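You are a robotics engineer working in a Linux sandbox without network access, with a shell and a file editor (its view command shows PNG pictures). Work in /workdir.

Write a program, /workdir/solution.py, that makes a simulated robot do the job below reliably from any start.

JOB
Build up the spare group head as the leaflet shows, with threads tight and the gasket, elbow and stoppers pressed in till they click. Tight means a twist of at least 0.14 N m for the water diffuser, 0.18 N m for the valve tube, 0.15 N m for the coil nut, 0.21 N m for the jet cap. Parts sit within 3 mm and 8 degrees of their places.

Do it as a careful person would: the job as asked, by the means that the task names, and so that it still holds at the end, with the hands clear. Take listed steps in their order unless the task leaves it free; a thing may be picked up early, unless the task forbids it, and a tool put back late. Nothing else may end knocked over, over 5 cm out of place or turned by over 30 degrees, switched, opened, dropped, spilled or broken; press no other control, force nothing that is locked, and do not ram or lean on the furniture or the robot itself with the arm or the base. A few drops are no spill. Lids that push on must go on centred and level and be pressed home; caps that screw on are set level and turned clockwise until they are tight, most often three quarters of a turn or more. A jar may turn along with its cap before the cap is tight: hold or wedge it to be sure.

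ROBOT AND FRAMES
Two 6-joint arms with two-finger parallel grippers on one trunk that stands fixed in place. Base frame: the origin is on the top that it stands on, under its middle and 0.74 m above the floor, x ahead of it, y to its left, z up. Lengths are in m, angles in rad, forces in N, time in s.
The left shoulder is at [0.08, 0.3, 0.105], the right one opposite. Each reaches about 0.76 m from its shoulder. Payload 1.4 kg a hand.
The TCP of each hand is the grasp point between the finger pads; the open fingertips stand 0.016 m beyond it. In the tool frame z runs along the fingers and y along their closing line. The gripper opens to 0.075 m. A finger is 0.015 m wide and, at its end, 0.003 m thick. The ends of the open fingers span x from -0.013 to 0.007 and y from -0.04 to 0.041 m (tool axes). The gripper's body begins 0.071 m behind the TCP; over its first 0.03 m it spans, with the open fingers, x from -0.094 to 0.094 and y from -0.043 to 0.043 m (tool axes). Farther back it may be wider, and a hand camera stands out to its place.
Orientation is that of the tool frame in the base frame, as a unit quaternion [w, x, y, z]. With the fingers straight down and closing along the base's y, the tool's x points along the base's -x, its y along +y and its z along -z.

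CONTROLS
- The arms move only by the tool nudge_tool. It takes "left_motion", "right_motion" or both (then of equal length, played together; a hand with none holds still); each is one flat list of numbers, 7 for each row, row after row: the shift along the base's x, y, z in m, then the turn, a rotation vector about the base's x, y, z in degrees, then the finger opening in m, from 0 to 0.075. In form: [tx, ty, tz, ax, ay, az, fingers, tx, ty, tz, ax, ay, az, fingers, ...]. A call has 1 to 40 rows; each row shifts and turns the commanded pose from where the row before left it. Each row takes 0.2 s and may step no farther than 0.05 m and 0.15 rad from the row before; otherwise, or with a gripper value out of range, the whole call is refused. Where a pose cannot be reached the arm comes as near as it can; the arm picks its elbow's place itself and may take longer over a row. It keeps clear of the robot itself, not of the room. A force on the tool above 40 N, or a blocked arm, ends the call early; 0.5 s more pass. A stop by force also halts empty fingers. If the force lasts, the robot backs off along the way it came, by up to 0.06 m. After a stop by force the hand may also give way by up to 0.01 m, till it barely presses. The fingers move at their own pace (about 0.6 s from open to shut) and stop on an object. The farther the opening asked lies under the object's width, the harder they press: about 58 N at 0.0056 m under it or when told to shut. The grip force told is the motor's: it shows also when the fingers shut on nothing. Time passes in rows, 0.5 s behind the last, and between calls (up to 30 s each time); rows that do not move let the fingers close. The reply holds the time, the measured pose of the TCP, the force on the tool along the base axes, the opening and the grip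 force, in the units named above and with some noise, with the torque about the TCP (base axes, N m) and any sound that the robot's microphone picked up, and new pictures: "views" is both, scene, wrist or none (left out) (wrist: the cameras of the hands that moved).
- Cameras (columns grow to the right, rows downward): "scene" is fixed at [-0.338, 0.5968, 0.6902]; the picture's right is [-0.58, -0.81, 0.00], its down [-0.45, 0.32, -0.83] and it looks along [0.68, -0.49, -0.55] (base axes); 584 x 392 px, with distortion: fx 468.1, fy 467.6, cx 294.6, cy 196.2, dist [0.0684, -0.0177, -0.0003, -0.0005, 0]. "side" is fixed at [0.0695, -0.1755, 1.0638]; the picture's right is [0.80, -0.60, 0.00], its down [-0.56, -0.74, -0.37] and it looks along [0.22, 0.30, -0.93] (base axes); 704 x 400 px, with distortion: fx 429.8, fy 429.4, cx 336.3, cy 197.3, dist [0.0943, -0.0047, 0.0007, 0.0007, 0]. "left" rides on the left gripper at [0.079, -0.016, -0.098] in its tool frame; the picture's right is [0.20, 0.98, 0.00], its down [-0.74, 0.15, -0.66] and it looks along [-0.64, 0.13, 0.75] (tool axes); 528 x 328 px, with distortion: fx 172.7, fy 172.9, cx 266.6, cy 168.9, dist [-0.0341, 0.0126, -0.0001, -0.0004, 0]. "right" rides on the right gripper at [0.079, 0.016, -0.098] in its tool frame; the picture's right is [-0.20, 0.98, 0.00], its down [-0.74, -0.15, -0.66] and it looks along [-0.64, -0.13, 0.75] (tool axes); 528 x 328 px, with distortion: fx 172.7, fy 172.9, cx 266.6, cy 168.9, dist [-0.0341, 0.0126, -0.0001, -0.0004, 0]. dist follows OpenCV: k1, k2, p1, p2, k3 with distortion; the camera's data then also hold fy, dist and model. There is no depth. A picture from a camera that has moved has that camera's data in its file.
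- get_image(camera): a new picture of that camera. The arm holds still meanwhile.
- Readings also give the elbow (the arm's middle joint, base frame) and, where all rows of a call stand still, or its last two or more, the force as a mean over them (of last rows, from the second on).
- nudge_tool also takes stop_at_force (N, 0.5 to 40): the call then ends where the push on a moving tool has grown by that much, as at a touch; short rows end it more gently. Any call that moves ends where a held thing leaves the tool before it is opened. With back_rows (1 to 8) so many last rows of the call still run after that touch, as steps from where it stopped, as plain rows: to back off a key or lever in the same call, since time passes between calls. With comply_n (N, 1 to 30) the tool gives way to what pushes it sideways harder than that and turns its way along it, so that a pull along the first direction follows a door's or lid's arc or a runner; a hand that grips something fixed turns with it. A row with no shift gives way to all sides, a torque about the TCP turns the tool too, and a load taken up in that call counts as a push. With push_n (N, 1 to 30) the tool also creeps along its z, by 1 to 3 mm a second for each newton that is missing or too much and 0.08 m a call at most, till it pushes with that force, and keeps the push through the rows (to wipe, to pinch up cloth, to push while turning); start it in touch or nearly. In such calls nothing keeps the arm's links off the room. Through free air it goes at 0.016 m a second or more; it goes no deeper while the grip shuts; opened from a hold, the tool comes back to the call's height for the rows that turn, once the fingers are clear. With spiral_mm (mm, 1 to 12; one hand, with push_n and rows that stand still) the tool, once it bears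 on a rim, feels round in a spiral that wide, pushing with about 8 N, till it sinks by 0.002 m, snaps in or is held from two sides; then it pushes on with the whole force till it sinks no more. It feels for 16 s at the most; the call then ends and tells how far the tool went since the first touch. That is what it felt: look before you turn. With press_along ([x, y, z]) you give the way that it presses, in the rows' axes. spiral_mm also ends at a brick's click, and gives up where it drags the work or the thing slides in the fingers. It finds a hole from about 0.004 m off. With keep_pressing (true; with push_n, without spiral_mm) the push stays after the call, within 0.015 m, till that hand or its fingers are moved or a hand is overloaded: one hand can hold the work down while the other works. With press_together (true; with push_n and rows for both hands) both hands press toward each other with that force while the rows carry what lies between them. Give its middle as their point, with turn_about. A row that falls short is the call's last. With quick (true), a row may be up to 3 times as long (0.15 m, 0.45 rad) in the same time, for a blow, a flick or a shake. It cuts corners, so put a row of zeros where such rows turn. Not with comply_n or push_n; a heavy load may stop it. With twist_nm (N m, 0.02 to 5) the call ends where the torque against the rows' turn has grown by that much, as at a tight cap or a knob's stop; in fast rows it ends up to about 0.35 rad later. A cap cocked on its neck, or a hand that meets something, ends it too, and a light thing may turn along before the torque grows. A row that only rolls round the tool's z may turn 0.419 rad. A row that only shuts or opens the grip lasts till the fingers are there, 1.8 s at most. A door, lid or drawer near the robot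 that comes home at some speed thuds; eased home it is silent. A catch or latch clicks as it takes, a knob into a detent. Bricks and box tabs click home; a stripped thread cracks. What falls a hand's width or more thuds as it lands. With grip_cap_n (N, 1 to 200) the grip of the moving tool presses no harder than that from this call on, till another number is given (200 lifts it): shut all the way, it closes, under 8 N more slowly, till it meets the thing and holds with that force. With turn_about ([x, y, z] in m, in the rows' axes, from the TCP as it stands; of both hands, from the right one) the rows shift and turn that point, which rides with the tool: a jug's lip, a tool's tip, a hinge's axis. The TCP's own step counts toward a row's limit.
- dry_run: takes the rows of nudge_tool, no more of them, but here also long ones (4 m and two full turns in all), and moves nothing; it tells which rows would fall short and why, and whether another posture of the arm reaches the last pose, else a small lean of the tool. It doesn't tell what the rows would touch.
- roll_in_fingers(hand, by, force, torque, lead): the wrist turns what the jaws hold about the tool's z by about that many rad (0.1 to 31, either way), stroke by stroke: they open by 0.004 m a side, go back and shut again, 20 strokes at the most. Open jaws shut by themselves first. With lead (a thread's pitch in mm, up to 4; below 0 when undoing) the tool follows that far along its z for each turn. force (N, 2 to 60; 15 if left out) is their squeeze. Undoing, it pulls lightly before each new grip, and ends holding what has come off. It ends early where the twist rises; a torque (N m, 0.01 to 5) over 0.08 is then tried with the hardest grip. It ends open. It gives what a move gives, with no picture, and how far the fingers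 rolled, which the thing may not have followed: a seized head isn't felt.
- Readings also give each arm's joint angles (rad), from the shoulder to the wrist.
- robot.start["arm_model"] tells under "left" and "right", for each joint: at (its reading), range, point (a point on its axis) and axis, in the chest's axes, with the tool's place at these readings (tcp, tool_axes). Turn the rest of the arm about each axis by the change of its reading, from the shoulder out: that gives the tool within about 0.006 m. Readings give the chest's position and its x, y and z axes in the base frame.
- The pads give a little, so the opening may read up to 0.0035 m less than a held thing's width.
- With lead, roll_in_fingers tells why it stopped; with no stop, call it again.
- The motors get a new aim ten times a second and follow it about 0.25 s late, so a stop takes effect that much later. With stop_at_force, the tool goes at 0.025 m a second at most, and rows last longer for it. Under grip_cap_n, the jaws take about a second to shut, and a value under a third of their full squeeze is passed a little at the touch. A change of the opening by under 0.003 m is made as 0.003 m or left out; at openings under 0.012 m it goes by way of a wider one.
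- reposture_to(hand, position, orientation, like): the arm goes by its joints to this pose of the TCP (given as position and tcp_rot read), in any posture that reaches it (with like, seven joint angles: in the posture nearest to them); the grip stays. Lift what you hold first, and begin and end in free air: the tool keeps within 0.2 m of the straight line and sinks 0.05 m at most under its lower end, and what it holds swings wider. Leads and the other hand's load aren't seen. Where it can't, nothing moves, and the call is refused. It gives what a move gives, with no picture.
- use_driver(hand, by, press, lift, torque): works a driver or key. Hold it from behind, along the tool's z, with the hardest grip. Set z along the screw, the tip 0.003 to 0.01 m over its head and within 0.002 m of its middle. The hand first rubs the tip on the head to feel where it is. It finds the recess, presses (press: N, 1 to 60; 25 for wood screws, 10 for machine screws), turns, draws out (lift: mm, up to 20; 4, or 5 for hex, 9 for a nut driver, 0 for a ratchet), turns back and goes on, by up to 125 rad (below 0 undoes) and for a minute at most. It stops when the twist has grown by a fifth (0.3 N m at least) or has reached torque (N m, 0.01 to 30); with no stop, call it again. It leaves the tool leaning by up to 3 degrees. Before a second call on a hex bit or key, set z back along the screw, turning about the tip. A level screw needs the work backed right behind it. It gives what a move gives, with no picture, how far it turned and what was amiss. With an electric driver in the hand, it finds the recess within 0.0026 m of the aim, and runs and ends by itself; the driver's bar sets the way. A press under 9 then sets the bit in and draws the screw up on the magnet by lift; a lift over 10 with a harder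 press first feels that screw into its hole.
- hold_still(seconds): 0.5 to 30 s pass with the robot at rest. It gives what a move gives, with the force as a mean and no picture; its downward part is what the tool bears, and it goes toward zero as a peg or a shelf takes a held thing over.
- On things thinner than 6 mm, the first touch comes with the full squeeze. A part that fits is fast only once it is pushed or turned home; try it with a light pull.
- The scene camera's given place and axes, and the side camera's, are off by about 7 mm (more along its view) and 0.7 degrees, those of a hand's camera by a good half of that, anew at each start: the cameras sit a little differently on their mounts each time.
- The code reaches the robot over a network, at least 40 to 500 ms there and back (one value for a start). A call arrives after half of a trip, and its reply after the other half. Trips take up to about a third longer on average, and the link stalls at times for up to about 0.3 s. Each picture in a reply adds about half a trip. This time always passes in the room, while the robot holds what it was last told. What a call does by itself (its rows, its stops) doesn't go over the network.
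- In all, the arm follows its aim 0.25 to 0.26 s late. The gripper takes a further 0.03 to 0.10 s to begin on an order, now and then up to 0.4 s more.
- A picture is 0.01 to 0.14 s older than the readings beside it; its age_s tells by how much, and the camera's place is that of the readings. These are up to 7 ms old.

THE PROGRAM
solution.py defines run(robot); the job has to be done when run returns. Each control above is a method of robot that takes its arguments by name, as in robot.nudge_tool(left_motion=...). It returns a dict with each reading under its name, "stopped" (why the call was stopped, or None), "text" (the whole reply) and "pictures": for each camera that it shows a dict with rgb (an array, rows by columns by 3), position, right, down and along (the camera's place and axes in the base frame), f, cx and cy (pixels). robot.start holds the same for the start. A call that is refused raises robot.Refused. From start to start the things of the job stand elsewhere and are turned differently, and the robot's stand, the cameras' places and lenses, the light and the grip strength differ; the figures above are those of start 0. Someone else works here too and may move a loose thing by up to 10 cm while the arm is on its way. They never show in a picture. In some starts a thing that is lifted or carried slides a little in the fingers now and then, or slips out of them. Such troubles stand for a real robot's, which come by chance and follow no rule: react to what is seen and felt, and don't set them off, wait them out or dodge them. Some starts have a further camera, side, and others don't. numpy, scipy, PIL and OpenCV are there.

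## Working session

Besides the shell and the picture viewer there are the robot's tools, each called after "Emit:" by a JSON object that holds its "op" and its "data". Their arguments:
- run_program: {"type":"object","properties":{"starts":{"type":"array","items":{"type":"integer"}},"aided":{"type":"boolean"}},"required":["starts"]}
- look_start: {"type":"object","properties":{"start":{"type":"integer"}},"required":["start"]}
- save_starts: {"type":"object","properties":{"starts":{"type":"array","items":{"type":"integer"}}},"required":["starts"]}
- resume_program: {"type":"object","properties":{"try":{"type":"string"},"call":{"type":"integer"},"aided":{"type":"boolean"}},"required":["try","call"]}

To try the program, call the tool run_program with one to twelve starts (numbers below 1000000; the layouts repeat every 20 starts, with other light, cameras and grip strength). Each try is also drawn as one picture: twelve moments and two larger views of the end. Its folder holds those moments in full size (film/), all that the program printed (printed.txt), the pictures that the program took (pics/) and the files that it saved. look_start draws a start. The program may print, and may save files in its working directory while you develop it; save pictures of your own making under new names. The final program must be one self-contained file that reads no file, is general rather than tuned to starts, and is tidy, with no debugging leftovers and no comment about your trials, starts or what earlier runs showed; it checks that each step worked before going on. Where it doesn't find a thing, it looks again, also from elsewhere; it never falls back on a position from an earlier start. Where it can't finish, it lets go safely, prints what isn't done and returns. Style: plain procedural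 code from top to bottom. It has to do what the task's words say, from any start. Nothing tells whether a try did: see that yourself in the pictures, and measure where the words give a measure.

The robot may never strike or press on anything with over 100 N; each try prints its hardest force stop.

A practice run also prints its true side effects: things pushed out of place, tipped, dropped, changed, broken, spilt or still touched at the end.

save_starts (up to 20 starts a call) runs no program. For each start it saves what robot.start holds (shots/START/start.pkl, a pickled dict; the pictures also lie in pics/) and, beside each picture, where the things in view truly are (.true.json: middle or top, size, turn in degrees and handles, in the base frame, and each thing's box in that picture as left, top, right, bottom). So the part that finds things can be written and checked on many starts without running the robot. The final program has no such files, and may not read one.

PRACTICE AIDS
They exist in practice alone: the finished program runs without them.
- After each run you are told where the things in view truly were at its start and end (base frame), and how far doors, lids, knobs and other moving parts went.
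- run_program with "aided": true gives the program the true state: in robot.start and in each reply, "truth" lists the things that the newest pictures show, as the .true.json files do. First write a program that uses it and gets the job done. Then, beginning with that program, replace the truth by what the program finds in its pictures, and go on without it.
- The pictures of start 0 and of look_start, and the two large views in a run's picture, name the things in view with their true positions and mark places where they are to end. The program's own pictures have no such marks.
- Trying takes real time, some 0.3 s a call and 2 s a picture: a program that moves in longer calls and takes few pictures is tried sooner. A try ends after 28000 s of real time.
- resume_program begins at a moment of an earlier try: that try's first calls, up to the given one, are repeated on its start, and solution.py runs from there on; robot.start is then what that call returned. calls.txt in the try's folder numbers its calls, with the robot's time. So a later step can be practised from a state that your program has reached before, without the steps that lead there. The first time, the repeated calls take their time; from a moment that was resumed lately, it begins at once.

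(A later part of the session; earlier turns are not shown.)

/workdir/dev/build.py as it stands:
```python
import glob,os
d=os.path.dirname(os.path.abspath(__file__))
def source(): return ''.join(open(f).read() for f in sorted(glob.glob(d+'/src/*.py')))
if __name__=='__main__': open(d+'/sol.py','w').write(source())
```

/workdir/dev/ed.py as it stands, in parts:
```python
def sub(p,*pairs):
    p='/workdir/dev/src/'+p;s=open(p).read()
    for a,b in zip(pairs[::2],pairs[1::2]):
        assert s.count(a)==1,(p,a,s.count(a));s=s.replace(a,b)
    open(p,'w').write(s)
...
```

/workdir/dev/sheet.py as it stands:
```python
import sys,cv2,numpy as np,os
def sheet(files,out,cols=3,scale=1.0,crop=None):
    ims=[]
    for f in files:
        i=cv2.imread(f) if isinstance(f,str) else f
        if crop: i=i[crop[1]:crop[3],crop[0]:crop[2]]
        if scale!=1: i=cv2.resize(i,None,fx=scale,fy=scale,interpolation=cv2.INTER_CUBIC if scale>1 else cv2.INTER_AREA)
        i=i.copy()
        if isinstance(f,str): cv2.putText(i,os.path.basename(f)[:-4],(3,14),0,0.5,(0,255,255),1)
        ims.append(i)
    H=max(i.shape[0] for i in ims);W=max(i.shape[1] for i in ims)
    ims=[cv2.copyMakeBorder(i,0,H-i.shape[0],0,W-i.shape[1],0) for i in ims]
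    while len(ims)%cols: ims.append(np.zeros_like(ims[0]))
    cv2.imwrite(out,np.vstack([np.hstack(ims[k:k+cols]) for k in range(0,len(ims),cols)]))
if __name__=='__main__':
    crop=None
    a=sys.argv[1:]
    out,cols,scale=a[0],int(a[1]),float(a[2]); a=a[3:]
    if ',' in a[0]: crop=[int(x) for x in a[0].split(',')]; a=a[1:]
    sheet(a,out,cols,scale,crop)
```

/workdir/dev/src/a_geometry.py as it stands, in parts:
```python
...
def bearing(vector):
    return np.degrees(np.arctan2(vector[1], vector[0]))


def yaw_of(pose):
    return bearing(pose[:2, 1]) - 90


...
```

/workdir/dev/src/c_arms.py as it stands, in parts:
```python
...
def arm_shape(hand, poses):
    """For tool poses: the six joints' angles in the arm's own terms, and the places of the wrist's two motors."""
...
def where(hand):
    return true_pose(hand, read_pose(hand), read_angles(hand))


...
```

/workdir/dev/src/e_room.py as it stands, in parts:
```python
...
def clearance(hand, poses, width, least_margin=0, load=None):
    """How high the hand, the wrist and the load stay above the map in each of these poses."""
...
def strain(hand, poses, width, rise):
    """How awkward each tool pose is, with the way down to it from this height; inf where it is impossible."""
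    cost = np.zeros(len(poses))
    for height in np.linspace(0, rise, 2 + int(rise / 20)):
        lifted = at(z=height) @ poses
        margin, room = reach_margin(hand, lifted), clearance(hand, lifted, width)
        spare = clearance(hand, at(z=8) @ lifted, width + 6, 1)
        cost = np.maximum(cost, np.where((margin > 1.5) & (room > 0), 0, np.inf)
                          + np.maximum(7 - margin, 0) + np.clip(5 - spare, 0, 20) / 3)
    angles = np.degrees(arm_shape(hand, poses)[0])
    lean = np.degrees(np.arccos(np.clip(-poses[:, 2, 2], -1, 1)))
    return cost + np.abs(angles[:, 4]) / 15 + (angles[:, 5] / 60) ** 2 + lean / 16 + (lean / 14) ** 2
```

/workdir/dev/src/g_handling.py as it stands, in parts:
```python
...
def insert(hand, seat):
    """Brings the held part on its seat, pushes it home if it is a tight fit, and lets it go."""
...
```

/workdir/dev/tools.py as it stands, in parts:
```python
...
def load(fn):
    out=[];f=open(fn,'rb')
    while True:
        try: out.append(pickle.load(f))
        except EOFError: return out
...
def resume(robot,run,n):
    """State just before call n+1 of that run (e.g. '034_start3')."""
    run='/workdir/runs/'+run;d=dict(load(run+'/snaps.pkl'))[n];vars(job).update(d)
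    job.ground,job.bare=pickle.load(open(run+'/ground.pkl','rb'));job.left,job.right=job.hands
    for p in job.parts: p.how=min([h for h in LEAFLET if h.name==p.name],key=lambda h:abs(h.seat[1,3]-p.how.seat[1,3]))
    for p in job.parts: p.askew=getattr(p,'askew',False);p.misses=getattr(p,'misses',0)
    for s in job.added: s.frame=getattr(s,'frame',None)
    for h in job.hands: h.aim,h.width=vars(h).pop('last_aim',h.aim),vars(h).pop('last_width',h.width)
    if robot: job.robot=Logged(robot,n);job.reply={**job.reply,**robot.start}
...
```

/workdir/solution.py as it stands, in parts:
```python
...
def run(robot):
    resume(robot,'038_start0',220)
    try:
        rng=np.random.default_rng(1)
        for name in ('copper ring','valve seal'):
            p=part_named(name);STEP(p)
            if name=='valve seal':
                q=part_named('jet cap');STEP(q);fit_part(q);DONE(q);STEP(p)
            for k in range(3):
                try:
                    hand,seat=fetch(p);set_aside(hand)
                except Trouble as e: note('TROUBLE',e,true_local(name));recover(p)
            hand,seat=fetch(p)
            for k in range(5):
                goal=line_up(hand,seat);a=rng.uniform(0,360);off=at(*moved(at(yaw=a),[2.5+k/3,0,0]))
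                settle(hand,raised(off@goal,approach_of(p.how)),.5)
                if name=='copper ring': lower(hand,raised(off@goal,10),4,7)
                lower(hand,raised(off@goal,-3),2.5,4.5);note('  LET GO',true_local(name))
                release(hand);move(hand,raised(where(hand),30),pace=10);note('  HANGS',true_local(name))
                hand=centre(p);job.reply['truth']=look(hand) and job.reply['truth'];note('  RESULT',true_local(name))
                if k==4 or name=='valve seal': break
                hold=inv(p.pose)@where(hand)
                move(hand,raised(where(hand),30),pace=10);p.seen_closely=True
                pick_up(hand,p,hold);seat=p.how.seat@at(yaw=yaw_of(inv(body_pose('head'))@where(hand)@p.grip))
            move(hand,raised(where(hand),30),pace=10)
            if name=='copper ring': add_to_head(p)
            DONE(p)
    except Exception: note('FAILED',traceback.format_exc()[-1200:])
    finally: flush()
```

```bash
cd /workdir/runs/040_start0; cut -c1-220 notes.txt | grep -v "   obs" | tail -n 120; ls
```

```text
STEP copper ring 220 clock 372.3 14:57:17
 plan 220 right cost 0.5 lean 0 direct
  pick m0.59 n109 err [ 1.9 -1.8  0.1] yaw 90 tilt 0.0/0
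  gripped 228 28.6 21.7 [-0.2 -0.6 -0.8]
  low m0.46 n102 err [ 2.2 -1.4 -0. ] yaw 90 tilt 0.4/0
  held [0. 0.]:0.57 m0.57 n102 err [ 2.  -1.4 -0.4] yaw 90 tilt 1.1/1
  held [0. 0.]:0.61 m0.61 n102 err [ 0.6  0.1 -0.3] yaw 90 tilt 0.5/1
  low 232 [ 0.4  0.4 13.4] lag 0.4 [0.7 0.7 0.6] <-48.9 94.1 z8-11 y46 t0>
  #233 nudge_tool: the right forearm leant on something, up to 5 N
  low 233 [-0.2  0.8 10. ] lag 1.0 [-1.3  0.2  0.2] <-48.9 94.1 z5-7 y46 t0>
  low 234 [2.6 2.7 7.6] lag 2.6 [0.5 0.3 0.6] <-52.7 92.1 z2-5 y47 t1>
  #235 nudge_tool: the right forearm leant on something, up to 4 N
  low 235 [3.3 3.8 6.5] lag 5.5 [1.4 1.  0.3] <-54.6 92.6 z1-4 y47 t2>
  #236 nudge_tool: the right forearm leant on something, up to 6 N
  low 236 [3.3 3.3 7.9] lag 10.9 [-1.6 -1.9  0.4] <-53.9 91.4 z3-6 y47 t1>
  #237 nudge_tool: the right forearm leant on something, up to 5 N
  open 238 <-56.1 91.0 z0-2 y47 t0>
 plan 239 left cost 6.2 lean 0 direct
  pick m0.63 n109 err [1.9 1.5 1. ] yaw 90 tilt 0.0/0
  low 246 [ 0.4 -0.3 23.9] lag 3.9 [ 0.4  0.7 -0.2] <-56.1 91.0 z0-2 y47 t0>
  low 247 [ 0.1  0.2 19. ] lag 3.1 [ 0.1  0.3 -0.6] <-56.1 91.0 z0-2 y47 t0>
  low 248 [-0.6 -0.3 12.3] lag 0.4 [ 1.6 -1.7  0.5] <-56.1 91.0 z0-2 y47 t0>
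  low 249 [0.1 0.4 9.8] lag 1.9 [ 0.1 -0.4  2.2] <-56.1 91.0 z0-2 y47 t0>
  low 250 [-0.2  0.4  9.6] lag 5.6 [ 1.  -0.2  3.9] <-56.1 91.0 z0-2 y47 t0>
  low 251 [-0.6 -0.1  9.4] lag 9.4 [ 0.2 -0.1  3.7] <-56.1 91.0 z0-2 y47 t0>
  feel m0.57 n124 err [ 2.4  0.  -0.7] yaw 90 tilt 0.0/0
  low 256 [-1.   0.7 13.2] lag 0.2 [-2.4  2.9 -1.2] <-56.1 91.0 z0-2 y47 t0>
  low 257 [ 0.3  0.2 12.5] lag 3.5 [-0.9  0.5 -0.1] <-56.1 91.0 z0-2 y47 t0>
  low 258 [ 0.9  0.  11.3] lag 6.3 [ 1.5 -1.4  3. ] <-56.1 91.0 z0-2 y47 t0>
  low 259 [ 0.4 -0.6 11.3] lag 10.3 [ 2.  -1.2  4.7] <-56.1 91.0 z0-2 y47 t0>
  feel m0.58 n126 err [ 2.3  0.3 -0.2] yaw 90 tilt 0.0/0
  gripped 261 28.6 20.5 [-0.  -1.6 -2.5]
  low m0.56 n100 err [ 1.7  0.7 -0.1] yaw 90 tilt 0.4/0
  held [0. 0.]:0.60 m0.60 n100 err [2.  1.5 0.4] yaw 90 tilt 0.1/0
  held [0. 0.]:0.60 m0.60 n100 err [1.3 0.4 0.8] yaw 90 tilt 0.1/0
  low 267 [-0.2  0.  12.1] lag -0.9 [-1.6  2.8 -1.2] <-47.4 95.8 z6-9 y36 t0>
  low 268 [ 0.8 -1.5  9.9] lag 0.9 [-1.9  3.3 -1.3] <-49.1 97.3 z4-7 y36 t0>
  low 269 [0.6 0.9 5.5] lag 0.5 [-1.3  0.6  0.8] <-47.7 94.8 z0-2 y36 t0>
  low 270 [0.1 0.4 5.5] lag 4.5 [-0.5 -0.5  2.4] <-47.7 94.8 z0-2 y36 t0>
  low 271 [-0.4 -0.3  5.3] lag 8.3 [-0.3 -0.5  2.2] <-47.7 94.8 z0-2 y36 t0>
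  open 273 <-48.4 96.1 z0-2 y36 t0>
 plan 274 right cost 6.0 lean 0 direct
  pick m0.61 n108 err [ 1.6  0.1 -0.9] yaw 89 tilt 0.0/0
  low 281 [ 1.   0.8 24.6] lag 4.6 [ 0.   0.1 -0.1] <-48.4 96.1 z0-2 y36 t0>
  low 282 [-0.1  0.4 20.3] lag 4.3 [-0.4  0.6  0.4] <-48.4 96.1 z0-2 y36 t0>
  low 283 [ 0.8 -0.3 17.2] lag 5.2 [1.4 1.4 1.1] <-48.4 96.1 z0-2 y36 t0>
  low 284 [ 0.3 -0.3 16.7] lag 8.7 [-0.5  0.   1.7] <-48.4 96.1 z0-2 y36 t0>
  feel m0.52 n131 err [ 0.  -2.5  3.6] yaw 89 tilt 0.0/0
  low 289 [ 1.3  0.6 13.9] lag 0.9 [1.5 0.2 0. ] <-48.4 96.1 z0-2 y36 t0>
  low 290 [-0.6 -0.5  9.4] lag 0.4 [-0.1 -0.8  0.5] <-48.4 96.1 z0-2 y36 t0>
  low 291 [-1.  -0.4  9.3] lag 4.2 [-0.3 -0.1  2. ] <-48.4 96.1 z0-2 y36 t0>
  low 292 [-0.4 -1.3  9. ] lag 8.0 [-1.3 -0.7  3.7] <-48.4 96.1 z0-2 y36 t0>
  feel m0.60 n129 err [ 1.6 -1.5  0.7] yaw 89 tilt 0.0/0
  low 297 [ 0.2  0.2 13.7] lag 0.7 [-0.9 -1.6  1.5] <-48.4 96.1 z0-2 y36 t0>
  low 298 [ 0.2  0.4 13.2] lag 4.3 [0.  0.  3.6] <-48.4 96.1 z0-2 y36 t0>
  low 299 [ 0.   0.1 12.8] lag 7.8 [ 1.7 -0.5  5.5] <-48.4 96.1 z0-2 y36 t0>
  feel m0.58 n129 err [ 0.8 -0.6  1.3] yaw 89 tilt 0.0/0
  #301 nudge_tool: the right forearm leant on something, up to 4 N
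  gripped 301 0.0 43.7 [ 2.1  0.2 -1.1]
TROUBLE the fingers missed the copper ring <-50.0 97.6 z0-2 y36 t0>
 plan 304 right cost 3.0 lean 0 direct
  pick m0.60 n108 err [0.7 0.2 0.5] yaw 87 tilt 0.0/0
  low 310 [ 1.3  1.4 21.6] lag 1.6 [ 0.2 -0.1  0.3] <-49.9 94.4 z0-2 y38 t0>
  low 311 [ 1.3  0.9 20.1] lag 4.1 [0.3 0.4 1.7] <-49.9 94.4 z0-2 y38 t0>
  low 312 [-0.3 -0.5 18.1] lag 6.1 [-0.8 -2.2  1.2] <-49.9 94.4 z0-2 y38 t0>
  low 313 [-0.1 -0.8 17.8] lag 9.8 [-0.5 -1.7  3.6] <-49.9 94.4 z0-2 y38 t0>
  feel m0.45 n130 err [-1.  -1.6  4.7] yaw 87 tilt 0.0/0
  low 318 [ 0.  -0.3 13.2] lag 0.2 [0.7 0.7 2.7] <-49.9 94.4 z0-2 y38 t0>
  low 319 [-0.2 -0.3 12.6] lag 3.6 [0.5 0.  4.8] <-49.9 94.4 z0-2 y38 t0>
  low 320 [-0.2 -0.5 12.5] lag 7.5 [-0.1 -1.4  4.6] <-49.9 94.4 z0-2 y38 t0>
  low 321 [-0.3 -0.3 12.1] lag 11.1 [-0.2 -0.7  6.8] <-49.9 94.4 z0-2 y38 t0>
  feel m0.52 n129 err [-0.8 -0.7  3.1] yaw 87 tilt 0.0/0
  gripped 323 0.0 30.6 [-2.3  0.5 -1.5]
FAILED Traceback (most recent call last):
  File "solution.py", line 16, in run
    hand,seat=fetch(p)
              ~~~~~^^^
  File "/workdir/dev/src/h_job.py", line 16, in fetch
    if pick_up(plan.hand, part, plan.hold):
       ~~~~~~~^^^^^^^^^^^^^^^^^^^^^^^^^^^^
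  File "/workdir/dev/src/g_handling.py", line 215, in pick_up
    raise Trouble("the fingers missed the %s" % part.name)
tools.Trouble: the fingers missed the copper ring

calls.txt
dbg_323_end.png
film
film.png
ground.pkl
log.pkl
notes.txt
pics
printed.txt
snaps.pkl
solution.py
```

View /workdir/runs/040_start0/film.png

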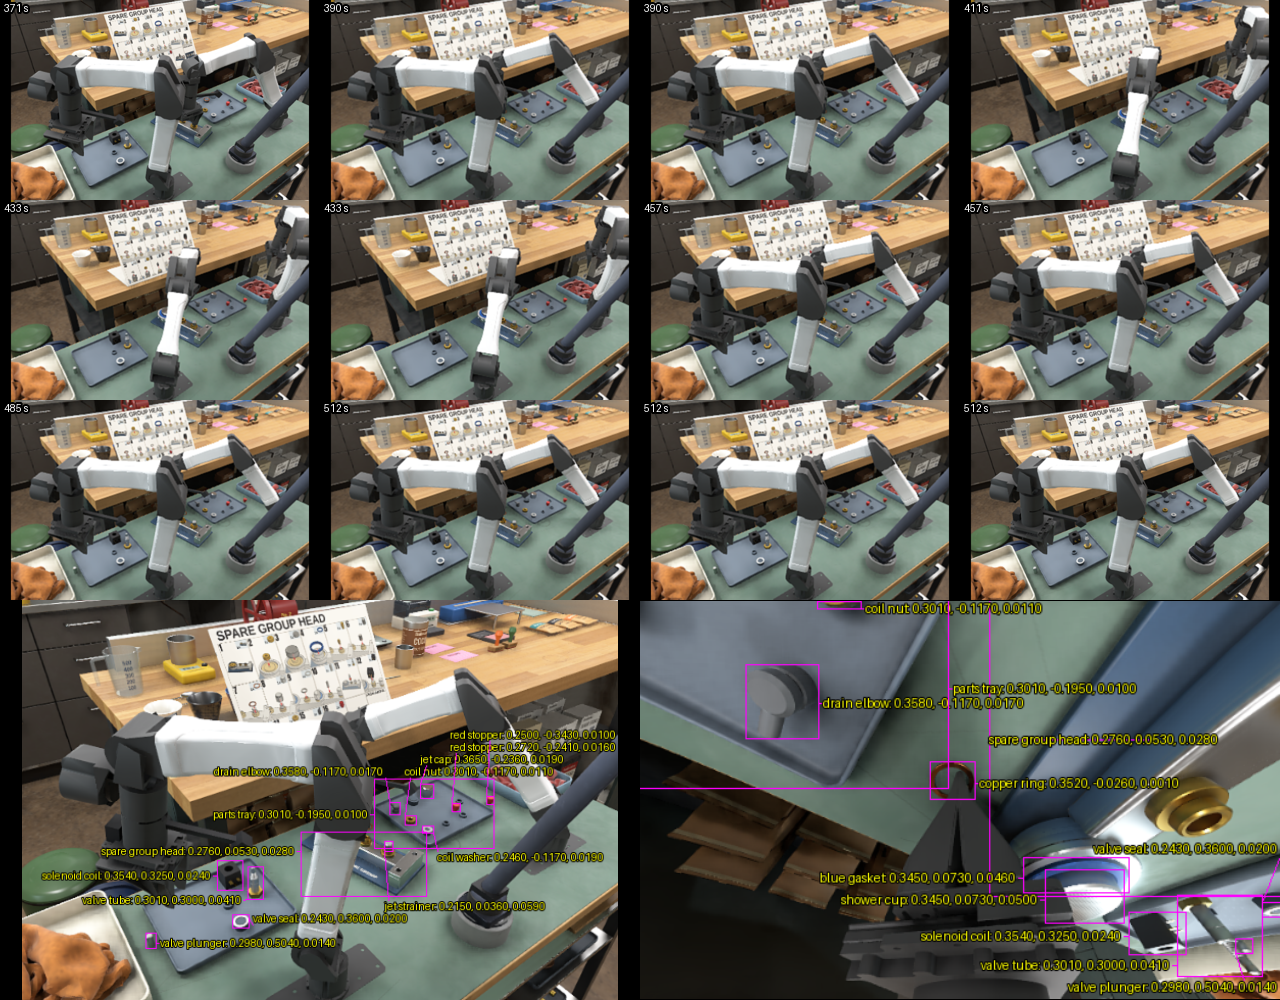

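```bash
cd /workdir/runs/040_start0; ls film; cat printed.txt | tail -5; grep -n "" calls.txt | sed -n '228,240p' | cut -c1-200
```

```text
00_371s.png
01_390s.png
02_390s.png
03_411s.png
04_433s.png
05_433s.png
06_457s.png
07_457s.png
08_485s.png
09_512s.png
10_512s.png
11_512s.png
228:228 384.2 s nudge_tool
229:229 386.1 s nudge_tool
230:230 388.9 s nudge_tool
231:231 390.3 s nudge_tool
232:232 391.3 s nudge_tool
233:233 392.3 s nudge_tool
234:234 393.3 s nudge_tool
235:235 394.5 s nudge_tool
236:236 395.5 s nudge_tool
237:237 396.7 s nudge_tool
238:238 398.1 s nudge_tool
239:239 399.6 s nudge_tool
240:240 404.9 s nudge_tool
```

```bash
cd /workdir/runs/040_start0; python -c "
import cv2
a=cv2.imread('film/11_512s.png');print(a.shape)
h,w=a.shape[:2]
cv2.imwrite('/tmp/z.png',cv2.resize(a[int(h*.05):int(h*.75),int(w*.3):int(w*.95)],None,fx=3,fy=3,interpolation=cv2.INTER_CUBIC))"; cd /workdir; cat > dev/t41.py <<'E'
import sys; sys.path.insert(0,'/workdir/dev')
import tools
from tools import *
resume(None,'040_start0',323)
log={e[0]:e[3] for e in load('/workdir/runs/040_start0/log.pkl')}
sn=dict(load('/workdir/runs/040_start0/snaps.pkl'))
for n in (233,236,284,292,301,313,321,323):
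    vars(job).update(sn[n]);job.reply={**job.reply,**log[n]};h=job.hands[1]
    W=where(h);print(n,W[:3,3].round(),'yaw',round(yaw_of(W)),arm_shape(h,W[None])[1].round(),np.degrees(arm_shape(h,W[None])[0]).round(),log[n]['right_elbow'])
for y in (-200,-100,-26,0,100):
    r=job.ground[int((y+800)/2)];print(y,[2*i-200 for i in range(1,len(r)) if r[i]!=r[i-1] and max(r[i],r[i-1])>200],'bare to',2*np.flatnonzero(job.bare[int((y+800)/2)]).max()-200)
E
python dev/t41.py
```

```text
(400, 640, 3)
233 [349. -25.  17.] yaw 43 [[[380.   4. 257.]
  [410.  32. 184.]]] [[ 43. -49.  59. -11.  -0.   0.]] [0.199, -0.1651, 0.304]
236 [352. -23.  15.] yaw 43 [[[383.   6. 255.]
  [412.  34. 182.]]] [[ 43. -48.  59. -11.  -0.   0.]] [0.201, -0.164, 0.3021]
284 [351. -26.  19.] yaw 52 [[[378.   8. 260.]
  [407.  36. 186.]]] [[ 44. -49.  59. -10.  -0.  -8.]] [0.1978, -0.1639, 0.304]
292 [349. -30.  16.] yaw 51 [[[378.   6. 256.]
  [406.  33. 182.]]] [[ 44. -49.  60. -10.  -0.  -8.]] [0.1978, -0.1651, 0.3039]
301 [353. -26.  14.] yaw 51 [[[377.   6. 255.]
  [407.  35. 181.]]] [[ 44. -49.  60. -12.   0.  -7.]] [0.1972, -0.1642, 0.304]
313 [351. -25.  20.] yaw 52 [[[377.   9. 261.]
  [406.  37. 187.]]] [[ 44. -49.  59. -10.  -0.  -7.]] [0.1968, -0.163, 0.3042]
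321 [349. -26.  19.] yaw 52 [[[376.   9. 259.]
  [404.  37. 185.]]] [[ 44. -49.  59. -10.   0.  -7.]] [0.197, -0.1629, 0.3038]
323 [348. -23.  13.] yaw 51 [[[376.   8. 254.]
  [405.  37. 180.]]] [[ 44. -49.  60. -12.  -1.  -7.]] [0.197, -0.1629, 0.3038]
-200 [474] bare to 442
-100 [474] bare to 442
-26 [474] bare to 442
0 [474] bare to 442
100 [474] bare to 442
```

View /tmp/z.png

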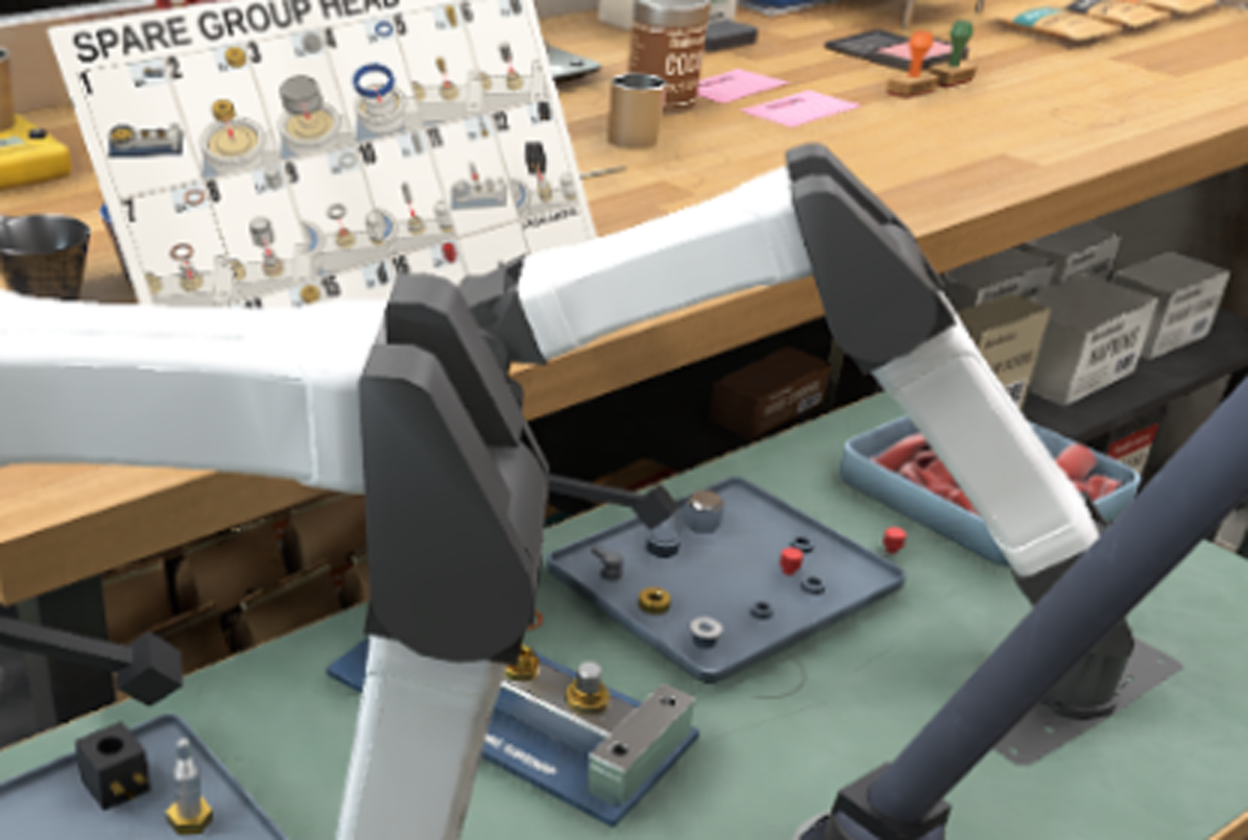

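```bash
cd /workdir/runs; grep -c "leant" 03[3-9]_*/notes.txt 040*/notes.txt | grep -v ":0"; grep -h "leant\|struck\|touch" 03[3-8]_*/notes.txt | cut -c1-140 | head -30; cd /workdir; cat > dev/t42.py <<'E'
import sys; sys.path.insert(0,'/workdir/dev')
import tools
from tools import *
for run in sys.argv[1:]:
    d='/workdir/runs/'+run
    log={e[0]:e[3] for e in load(d+'/log.pkl')};sn=dict(load(d+'/snaps.pkl'));g,b=pickle.load(open(d+'/ground.pkl','rb'))
    edge=lambda y:2*np.flatnonzero(g[int((y+800)/2)]>300).min()-200-28
    out=[]
    for n in sorted(log):
        if n not in sn or n<25: continue
        vars(job).update(sn[n]);job.reply={**job.reply,**log[n]}
        for h in job.hands:
            W=where(h);m=arm_shape(h,W[None])[1][0,1]
            if m[2]<205 and m[0]-edge(m[1])>-62: out.append((n,h.name[0],round(m[0]-edge(m[1])),round(m[2]),round(bearing(m[:2]-h.base)),'L' if 'leant' in log[n]['text'] else ''))
    print(run,edge(0),sorted(out,key=lambda o:o[3]-o[2])[:8])
E
python dev/t42.py 038_start{0,1,2,3,4,5} 040_start0 2>&1 | cut -c1-330; ls runs | grep 038
```

```text
034_start0/notes.txt:5
034_start2/notes.txt:2
039_start0/notes.txt:17
040_start0/notes.txt:5
  #47 nudge_tool: the left tool went since the first touch: [-0.0004, 0.0005, -0.0061] | stopped in row 2 (left hand): it sank and bears aga
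  #270 nudge_tool: the left tool went since the first touch: [0.0001, 0.0, -0.0017]
  #248 nudge_tool: the right tool went since the first touch: [0.0002, 0.0004, 0.0]
  #51 nudge_tool: the right tool went since the first touch: [0.0003, 0.0002, -0.0004]
  #54 nudge_tool: the right tool went since the first touch: [0.0003, -0.0003, 0.0]
  #69 nudge_tool: the right tool went since the first touch: [0.0004, 0.0003, -0.0006]
  #72 nudge_tool: the right tool went since the first touch: [0.0002, -0.0002, -0.0004]
  #89 nudge_tool: the right tool went since the first touch: [0.0001, 0.0, -0.0003]
  #92 nudge_tool: the right tool went since the first touch: [0.0001, -0.0002, 0.0]
  #109 nudge_tool: the right tool went since the first touch: [0.0002, 0.0001, -0.0002]
  #50 nudge_tool: the left tool went since the first touch: [0.0003, -0.0002, -0.0032]
  #53 nudge_tool: the left tool went since the first touch: [0.0004, -0.0001, -0.0027]
  #88 nudge_tool: the right tool went since the first touch: [0.0022, 0.0002, -0.0048] | stopped in row 2 (right hand): it sank and bears ag
  #52 nudge_tool: the left tool went since the first touch: [0.0002, 0.0001, -0.0062] | stopped in row 2 (left hand): it sank and bears agai
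  #186 nudge_tool: the left tool went since the first touch: [0.0005, -0.0001, 0.0002]
  #283 nudge_tool: the right tool went since the first touch: [0.0, 0.0, -0.0007]
  #299 nudge_tool: the right tool went since the first touch: [0.0, 0.0, -0.0007]
  #317 nudge_tool: the right tool went since the first touch: [0.0, 0.0, -0.0007]
  #335 nudge_tool: the right tool went since the first touch: [0.0001, 0.0, -0.0004]
  #82 nudge_tool: the right tool went since the first touch: [0.0075, 0.0066, -0.0041] | stopped in row 2 (right hand): it sank and bears ag
  #86 nudge_tool: the right tool went since the first touch: [-0.0001, 0.0004, -0.0022]
  #346 nudge_tool: the left tool went since the first touch: [0.0, 0.0, -0.0006]
  #407 nudge_tool: the left tool went since the first touch: [0.0004, 0.0001, -0.0044]
  #478 nudge_tool: the left forearm leant on something, up to 4 N
  #495 nudge_tool: the left forearm leant on something, up to 5 N
  #508 nudge_tool: the left forearm leant on something, up to 5 N
  #522 nudge_tool: the left forearm leant on something, up to 4 N
  #535 nudge_tool: the left forearm leant on something, up to 4 N
  #312 nudge_tool: the left tool went since the first touch: [0.0002, 0.0001, -0.0001]
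  #316 nudge_tool: the left tool went since the first touch: [-0.0002, 0.0, -0.0002]
038_start0 446 [(228, 'r', -23, 194, 25, ''), (261, 'r', -22, 196, 14, ''), (226, 'r', -22, 197, 25, ''), (227, 'r', -23, 196, 25, ''), (259, 'r', -22, 197, 14, ''), (260, 'r', -23, 196, 14, ''), (262, 'r', -22, 198, 14, ''), (258, 'r', -21, 201, 14, '')]
Traceback (most recent call last):
  File "/workdir/dev/t42.py", line 6, in <module>
    log={e[0]:e[3] for e in load(d+'/log.pkl')};sn=dict(load(d+'/snaps.pkl'));g,b=pickle.load(open(d+'/ground.pkl','rb'))
                            ~~~~^^^^^^^^^^^^^^
  File "/workdir/dev/tools.py", line 8, in load
    out=[];f=open(fn,'rb')
             ~~~~^^^^^^^^^
FileNotFoundError: [Errno 2] No such file or directory: '/workdir/runs/038_start1/log.pkl'
038_start0
038_start3
038_start4
038_start7
038_start8
038_start9
```

```bash
cd /workdir; python dev/t42.py 038_start{3,4,7,8,9} 040_start0 039_start0 2>&1 | cut -c1-400
```

```text
038_start3 434 [(122, 'l', -29, 189, 23, ''), (124, 'l', -29, 189, 23, ''), (123, 'l', -29, 190, 23, ''), (125, 'l', -28, 191, 23, ''), (121, 'l', -29, 191, 23, ''), (210, 'r', -26, 195, 19, ''), (209, 'r', -26, 197, 19, ''), (118, 'l', -28, 201, 23, '')]
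038_start4 450 [(116, 'l', -46, 190, 32, ''), (115, 'l', -46, 192, 32, ''), (516, 'l', -51, 194, 24, ''), (517, 'l', -51, 194, 24, ''), (518, 'l', -51, 194, 24, ''), (515, 'l', -52, 194, 24, ''), (514, 'l', -51, 197, 24, ''), (114, 'l', -45, 204, 32, '')]
038_start7 446 [(201, 'r', -21, 196, 17, ''), (202, 'r', -22, 195, 17, ''), (116, 'l', -28, 190, 22, ''), (117, 'l', -28, 190, 22, ''), (118, 'l', -28, 190, 22, ''), (114, 'l', -29, 191, 22, ''), (115, 'l', -30, 191, 22, ''), (112, 'l', -28, 201, 22, '')]
038_start8 446 [(413, 'l', -58, 188, 11, ''), (119, 'l', -56, 191, 39, ''), (120, 'l', -56, 191, 40, ''), (122, 'l', -55, 192, 40, ''), (123, 'l', -55, 192, 40, ''), (410, 'l', -57, 190, 10, ''), (411, 'l', -58, 189, 10, ''), (412, 'l', -58, 189, 10, '')]
038_start9 442 [(443, 'l', -44, 195, 25, ''), (444, 'l', -44, 195, 25, ''), (445, 'l', -44, 195, 25, ''), (446, 'l', -44, 196, 25, ''), (442, 'l', -45, 199, 25, ''), (117, 'l', -55, 191, 37, ''), (118, 'l', -55, 191, 37, ''), (119, 'l', -55, 191, 37, '')]
040_start0 446 [(236, 'r', -34, 182, 43, 'L'), (237, 'r', -34, 182, 44, 'L'), (238, 'r', -33, 183, 43, ''), (234, 'r', -35, 182, 43, ''), (235, 'r', -36, 182, 44, 'L'), (233, 'r', -36, 184, 43, 'L'), (301, 'r', -39, 181, 44, 'L'), (302, 'r', -39, 182, 44, '')]
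039_start0 446 [(252, 'r', -28, 184, 43, 'L'), (253, 'r', -28, 184, 43, ''), (273, 'r', -27, 185, 43, ''), (275, 'r', -28, 184, 43, ''), (276, 'r', -28, 184, 43, ''), (297, 'r', -28, 184, 43, 'L'), (298, 'r', -28, 184, 43, ''), (250, 'r', -28, 185, 43, '')]
```

```bash
cd /workdir; cat dev/ed.py; python - <<'E'
import sys; sys.path.insert(0,'dev')
from ed import *
sub('e_room.py','''    angles = np.degrees(arm_shape(hand, poses)[0])
    lean =''','''    cost += 4 * (clearance(hand, at(x=25) @ poses, width) < -150)
    angles = np.degrees(arm_shape(hand, poses)[0])
    lean =''')
E
grep -n "cost += 4" dev/src/e_room.py; sed -i 's/range(3):$/range(2):/' solution.py
```

```text
def sub(p,*pairs):
    p='/workdir/dev/src/'+p;s=open(p).read()
    for a,b in zip(pairs[::2],pairs[1::2]):
        assert s.count(a)==1,(p,a,s.count(a));s=s.replace(a,b)
    open(p,'w').write(s)
def func(p,name,text):
    """Replaces a top-level function."""
    import re
    p='/workdir/dev/src/'+p;s=open(p).read();m=re.search(r'^def %s\(.*?(?=\n\n\n|\n*\Z)'%name,s,re.S|re.M);assert m,name
    open(p,'w').write(s[:m.start()]+text.strip('\n')+s[m.end():])
156:    cost += 4 * (clearance(hand, at(x=25) @ poses, width) < -150)
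```

Emit:
{"op": "resume_program", "data": {"try": "038_start0", "call": 220, "aided": true}}

```text
start 0: the program ran to its end; ended at 1166 s after 525 calls; force stops 0; side effects: none; picture: runs/041_start0/film.png
truly, at the start (base frame, m): spare group head middle [0.276, 0.053, 0.028], turned -164.0 degrees; shower cup middle [0.253, 0.437, 0.016], turned -90.0 degrees; valve seal middle [0.243, 0.36, 0.02], turned -90.0 degrees; valve plunger middle [0.298, 0.504, 0.014], turned 43.0 degrees; solenoid coil middle [0.354, 0.325, 0.024], turned -90.0 degrees; coil washer middle [0.246, -0.117, 0.019], turned -90.0 degrees; flow jet middle [0.286, -0.18, 0.017], turned 25.0 degrees; jet strainer middle [0.315, -0.344, 0.011], turned 28.0 degrees; copper ring middle [0.356, -0.18, 0.019], turned -90.0 degrees; water diffuser middle [0.246, 0.303, 0.012], turned -90.0 degrees; blue gasket middle [0.343, 0.433, 0.01], turned -90.0 degrees; valve tube middle [0.301, 0.3, 0.041], turned -90.0 degrees; coil nut middle [0.301, -0.117, 0.011], turned -90.0 degrees; drain elbow middle [0.358, -0.117, 0.017], turned -90.0 degrees; jet cap middle [0.365, -0.236, 0.019], turned 144.0 degrees; red stopper middle [0.272, -0.241, 0.016], turned -131.0 degrees
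truly, at the end (base frame, m): spare group head middle [0.276, 0.053, 0.028], turned -164.0 degrees; shower cup middle [0.345, 0.073, 0.05], turned -165.0 degrees; valve seal middle [0.269, 0.051, 0.056], turned -160.0 degrees; valve plunger middle [0.298, 0.504, 0.014], turned 43.0 degrees; solenoid coil middle [0.354, 0.325, 0.024], turned -90.0 degrees; coil washer middle [0.246, -0.117, 0.019], turned -90.0 degrees; copper ring middle [0.178, 0.097, 0.006], turned 150.0 degrees; blue gasket middle [0.345, 0.073, 0.046], turned -119.0 degrees; valve tube middle [0.301, 0.3, 0.041], turned -90.0 degrees; coil nut middle [0.301, -0.117, 0.011], turned -90.0 degrees; drain elbow middle [0.358, -0.117, 0.017], turned -90.0 degrees; jet cap middle [0.215, 0.035, 0.063], turned 34.0 degrees; red stopper middle [0.272, -0.241, 0.016], turned -131.0 degrees; red stopper middle [0.25, -0.343, 0.01], turned -20.0 degrees; red napkin middle [0.264, -0.483, 0.018], its own corners [[0.197, -0.4, 0.005], [0.176, -0.56, 0.005], [0.356, -0.544, 0.005], [0.324, -0.399, 0.005]], 33% lying open; linen basket middle [0.266, -0.485, 0.018], turned -90.0 degrees
```

```bash
cd /workdir/runs/041_start0; cut -c1-200 notes.txt | grep -v "   obs\|  low [0-9]\|  stroke\|  held \[" | tail -n 150; ls
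```

```text
STEP copper ring 220 clock 372.3 15:03:05
 plan 220 right cost 1.4 lean 0 direct
  pick m0.62 n111 err [ 2.5 -1.5  0. ] yaw 90 tilt 0.0/0
  gripped 229 28.6 21.9 [-0.6 -0.6  0.4]
  low m0.39 n102 err [ 1.7 -0.8  0. ] yaw 90 tilt 0.3/0
  open 240 <-48.7 95.1 z0-2 y70 t0>
 plan 241 left cost 6.3 lean 0 direct
  pick m0.58 n106 err [ 1.6 -0.2  0.4] yaw 90 tilt 0.0/0
  feel m0.58 n126 err [2.4 1.2 1.2] yaw 90 tilt 0.0/0
  feel m0.60 n126 err [2.5 0.7 1. ] yaw 90 tilt 0.0/0
  gripped 262 28.6 21.9 [ 0.9  1.8 -0.7]
  low m0.60 n97 err [2.8 1.2 1.1] yaw 90 tilt 0.3/0
  open 274 <-49.1 97.3 z0-2 y65 t0>
 plan 275 left cost 6.4 lean 0 direct
  pick m0.59 n106 err [ 1.9 -0.8  0.3] yaw 91 tilt 0.0/0
  feel m0.59 n126 err [ 2.5 -0.4  1.2] yaw 91 tilt 0.0/0
  gripped 287 28.4 22.8 [-0.9 -0.4 -0.5]
  low m0.57 n102 err [2.1 0.4 1.3] yaw 92 tilt 0.3/0
  over 295 <64.8 1.2 z72-74 y88 t0>
  LET GO <66.5 -0.3 z55-57 y88 t1>
  open 308 <66.8 0.6 z47-59 y90 t19>
  HANGS <66.8 0.6 z47-59 y90 t19>
  centre 314 0 29.5 <64.6 0.2 z48-59 y95 t17>
  centre 318 90 29.6 <63.6 0.5 z48-50 y96 t0>
  centred <63.6 0.5 z48-50 y96 t0>
  RESULT <63.6 0.5 z48-50 y96 t0>
  pick m0.30 n109 err [1.6 1.4 0.6] yaw -96 tilt 0.2/0
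  gripped 329 29.6 21.9 [-0.3  1.4 -1.3]
  low m0.17 n98 err [2.  2.3 0.6] yaw -96 tilt 0.2/0
  over 337 <64.8 1.2 z72-75 y96 t1>
  LET GO <62.0 2.0 z54-58 y96 t3>
  open 350 <62.0 2.0 z45-61 y94 t19>
  HANGS <62.0 2.0 z45-61 y94 t19>
  centre 356 0 29.5 <63.6 0.5 z48-50 y95 t0>
  centre 360 90 29.5 <63.6 0.5 z48-50 y95 t0>
  centred <63.6 0.5 z48-50 y95 t0>
  RESULT <63.6 0.5 z48-50 y95 t0>
  pick m0.28 n108 err [1.  1.9 0.8] yaw -96 tilt 0.6/0
  gripped 372 29.5 21.4 [-0.1  1.1 -1.7]
  low m0.21 n100 err [1.9 2.5 0.9] yaw -96 tilt 0.5/0
  over 380 <64.6 0.2 z71-74 y95 t0>
  LET GO <62.5 -3.4 z55-57 y95 t0>
  open 393 <62.5 -3.4 z45-62 y97 t21>
  HANGS <62.5 -3.4 z45-62 y97 t21>
  centre 402 0 29.5 <63.0 -1.4 z46-61 y89 t18>
  centre 408 90 29.5 <63.6 0.5 z48-50 y86 t0>
  centred <63.6 0.5 z48-50 y86 t0>
  RESULT <63.6 0.5 z48-50 y86 t0>
  pick m0.30 n108 err [0.9 3.2 1.3] yaw -86 tilt 0.7/0
  gripped 421 28.3 22.1 [-0.9 -1.4  1.4]
  low m0.26 n96 err [1.5 1.7 1.3] yaw -85 tilt 0.7/0
  over 429 <62.4 -0.2 z72-75 y85 t1>
  LET GO <59.8 1.6 z55-57 y85 t0>
  open 442 <60.7 1.3 z46-62 y85 t22>
  HANGS <60.7 1.3 z46-62 y85 t22>
  centre 450 0 29.5 <64.6 0.2 z48-50 y89 t0>
  centre 456 90 29.5 <63.6 0.5 z48-50 y89 t0>
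  centred <63.6 0.5 z48-50 y89 t0>
  RESULT <63.6 0.5 z48-50 y89 t0>
  pick m0.28 n106 err [ 5.8  3.2 -0.5] yaw -89 tilt 0.5/0
  gripped 469 29.5 21.2 [-1.8 -2.  -1.4]
  low m0.19 n100 err [ 4.6  0.5 -0.4] yaw -89 tilt 0.4/0
  over 477 <66.3 -4.5 z77-79 y88 t0>
  LET GO <67.0 -5.7 z55-77 y81 t29>
  open 487 <67.0 -5.7 z43-81 y60 t64>
  HANGS <67.0 -5.7 z43-81 y60 t64>
  centre 496 0 23.6 <71.3 -9.0 z41-84 y38 t90>
  centre 502 90 29.4 <71.3 -9.0 z41-84 y38 t90>
  centred <71.3 -9.0 z41-84 y38 t90>
  RESULT <71.3 -9.0 z41-84 y38 t90>
DONE copper ring <71.3 -9.0 z41-84 y38 t90>
STEP valve seal 505 clock 733.7 15:11:48
STEP jet cap 505 clock 733.7 15:11:48
 plan 505 right cost 7.1 lean 20 direct
  pick m0.40 n113 err [ 1.2 -1.3  0.3] yaw -61 tilt 0.1/0
  gripped 516 28.3 34.7 [0.8 0.2 0.8]
  low m0.50 n87 err [ 1.  -1.1  0.1] yaw -60 tilt 0.4/0
  over 524 <66.5 -7.6 z75-103 y20 t2>
  held up 525 [ 2.9  1.2 22.8] lag 7.9 <61.8 -2.1 z77-103 y19 t2>
  held up 527 [ 7.1 -1.4 17.6] lag 6.7 <57.1 3.4 z72-99 y18 t1>
  held up 533 [ 4.3 -5.7 -0.3] lag 6.5 <62.8 4.9 z55-81 y19 t1>
  open 535 <61.4 7.4 z46-83 y20 t21>
TROUBLE 595 the jet cap did not come tight <63.6 0.5 z54-80 y85 t0>
  inspect [0. 0. 0. 0. 0. 0. 0. 0. 0. 0. 0. 0. 0. 0.] <63.6 0.5 z54-80 y85 t0>
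  insp 5 m0.19 n0 err [1.3 2.6 1.4] yaw -85 tilt 0.0/0
  insp 5 m0.19 n0 err [1.3 2.6 1.4] yaw -85 tilt 0.0/0
  inspect [0.15 0.16 0.17 0.19 0.19 0.18 0.19 0.19 0.17 0.14 0.13 0.11 0.1  0.08] <63.6 0.5 z54-80 y85 t0>
  elsewhere [(array([183.,  99.,  -0.]), np.float64(0.3)), (array([183.,  99.,  -0.]), np.float64(0.3))]
TROUBLE 623 the jet cap did not come tight <63.6 0.5 z51-77 y83 t0>
  inspect [0. 0. 0. 0. 0. 0. 0. 0. 0. 0. 0. 0. 0. 0.] <63.6 0.5 z51-77 y83 t0>
  insp 0 m0.20 n0 err [ 1.4  2.8 -0.6] yaw -83 tilt 0.0/0
  insp 0 m0.20 n0 err [ 1.4  2.8 -0.6] yaw -83 tilt 0.0/0
  inspect [0.17 0.19 0.2  0.2  0.17 0.13 0.1  0.09 0.09 0.08 0.08 0.06 0.04 0.03] <63.6 0.5 z51-77 y83 t0>
  elsewhere []
  #642 nudge_tool: stopped in row 2 (left hand): the torque grew by the amount asked; the commanded pose is now the measured one
  tighten [0.   0.66 0.98] <63.6 0.5 z50-76 y-163 t0> 
  tight after 2718
DONE jet cap <63.6 0.5 z50-76 y-162 t0>
STEP valve seal 646 clock 1042.6 15:21:43
 plan 646 left cost 0.0 lean 0 direct
  pick m0.71 n99 err [ 0.9  3.6 -0.1] yaw 90 tilt 0.0/0
  gripped 654 26.2 58.1 [-0.2  0.3 -0.6]
  low m0.55 n86 err [ 0.6  2.8 -0.2] yaw 90 tilt 0.0/0
  open 666 <-21.6 -169.6 z0-3 y42 t0>
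 plan 667 left cost 6.0 lean 0 direct
  pick m0.67 n95 err [ 1.   3.3 -0.7] yaw 90 tilt 0.0/0
  feel m0.61 n114 err [ 1.7  2.7 -2.2] yaw 90 tilt 0.0/0
  feel m0.61 n114 err [ 1.5  3.1 -2.2] yaw 90 tilt 0.0/0
  gripped 688 26.3 58.3 [ 1.3 -0.2 -2.7]
  low m0.50 n89 err [ 1.8  2.5 -2.1] yaw 90 tilt 0.1/0
  open 700 <-18.4 -169.5 z0-3 y34 t0>
 plan 701 left cost 6.0 lean 0 direct
  pick m0.68 n98 err [ 2.2  4.3 -0.6] yaw 90 tilt 0.0/0
  feel m0.62 n114 err [ 2.8  3.6 -2.3] yaw 90 tilt 0.0/0
  gripped 713 26.2 58.7 [ 1.2  0.5 -2.8]
  low m0.45 n89 err [ 2.1  3.2 -2.2] yaw 89 tilt 0.1/0
  over 719 <8.2 -0.3 z60-63 y1 t1>
  LET GO <10.8 -2.1 z56-59 y1 t1>
  open 729 <9.2 -0.6 z51-61 y1 t11>
  HANGS <9.2 -0.6 z51-61 y1 t11>
  centre 738 0 27.7 <7.3 -0.0 z51-61 y4 t11>
  centre 742 90 27.7 <7.3 -0.0 z51-61 y4 t11>
  centred <7.3 -0.0 z51-61 y4 t11>
  RESULT <7.3 -0.0 z51-61 y4 t11>
DONE valve seal <7.3 -0.0 z51-61 y4 t11>
calls.txt
dbg_505_copper_ring.png
dbg_646_jet_cap.png
dbg_745_valve_seal.png
film
film.png
ground.pkl
log.pkl
notes.txt
pics
printed.txt
snaps.pkl
solution.py
```

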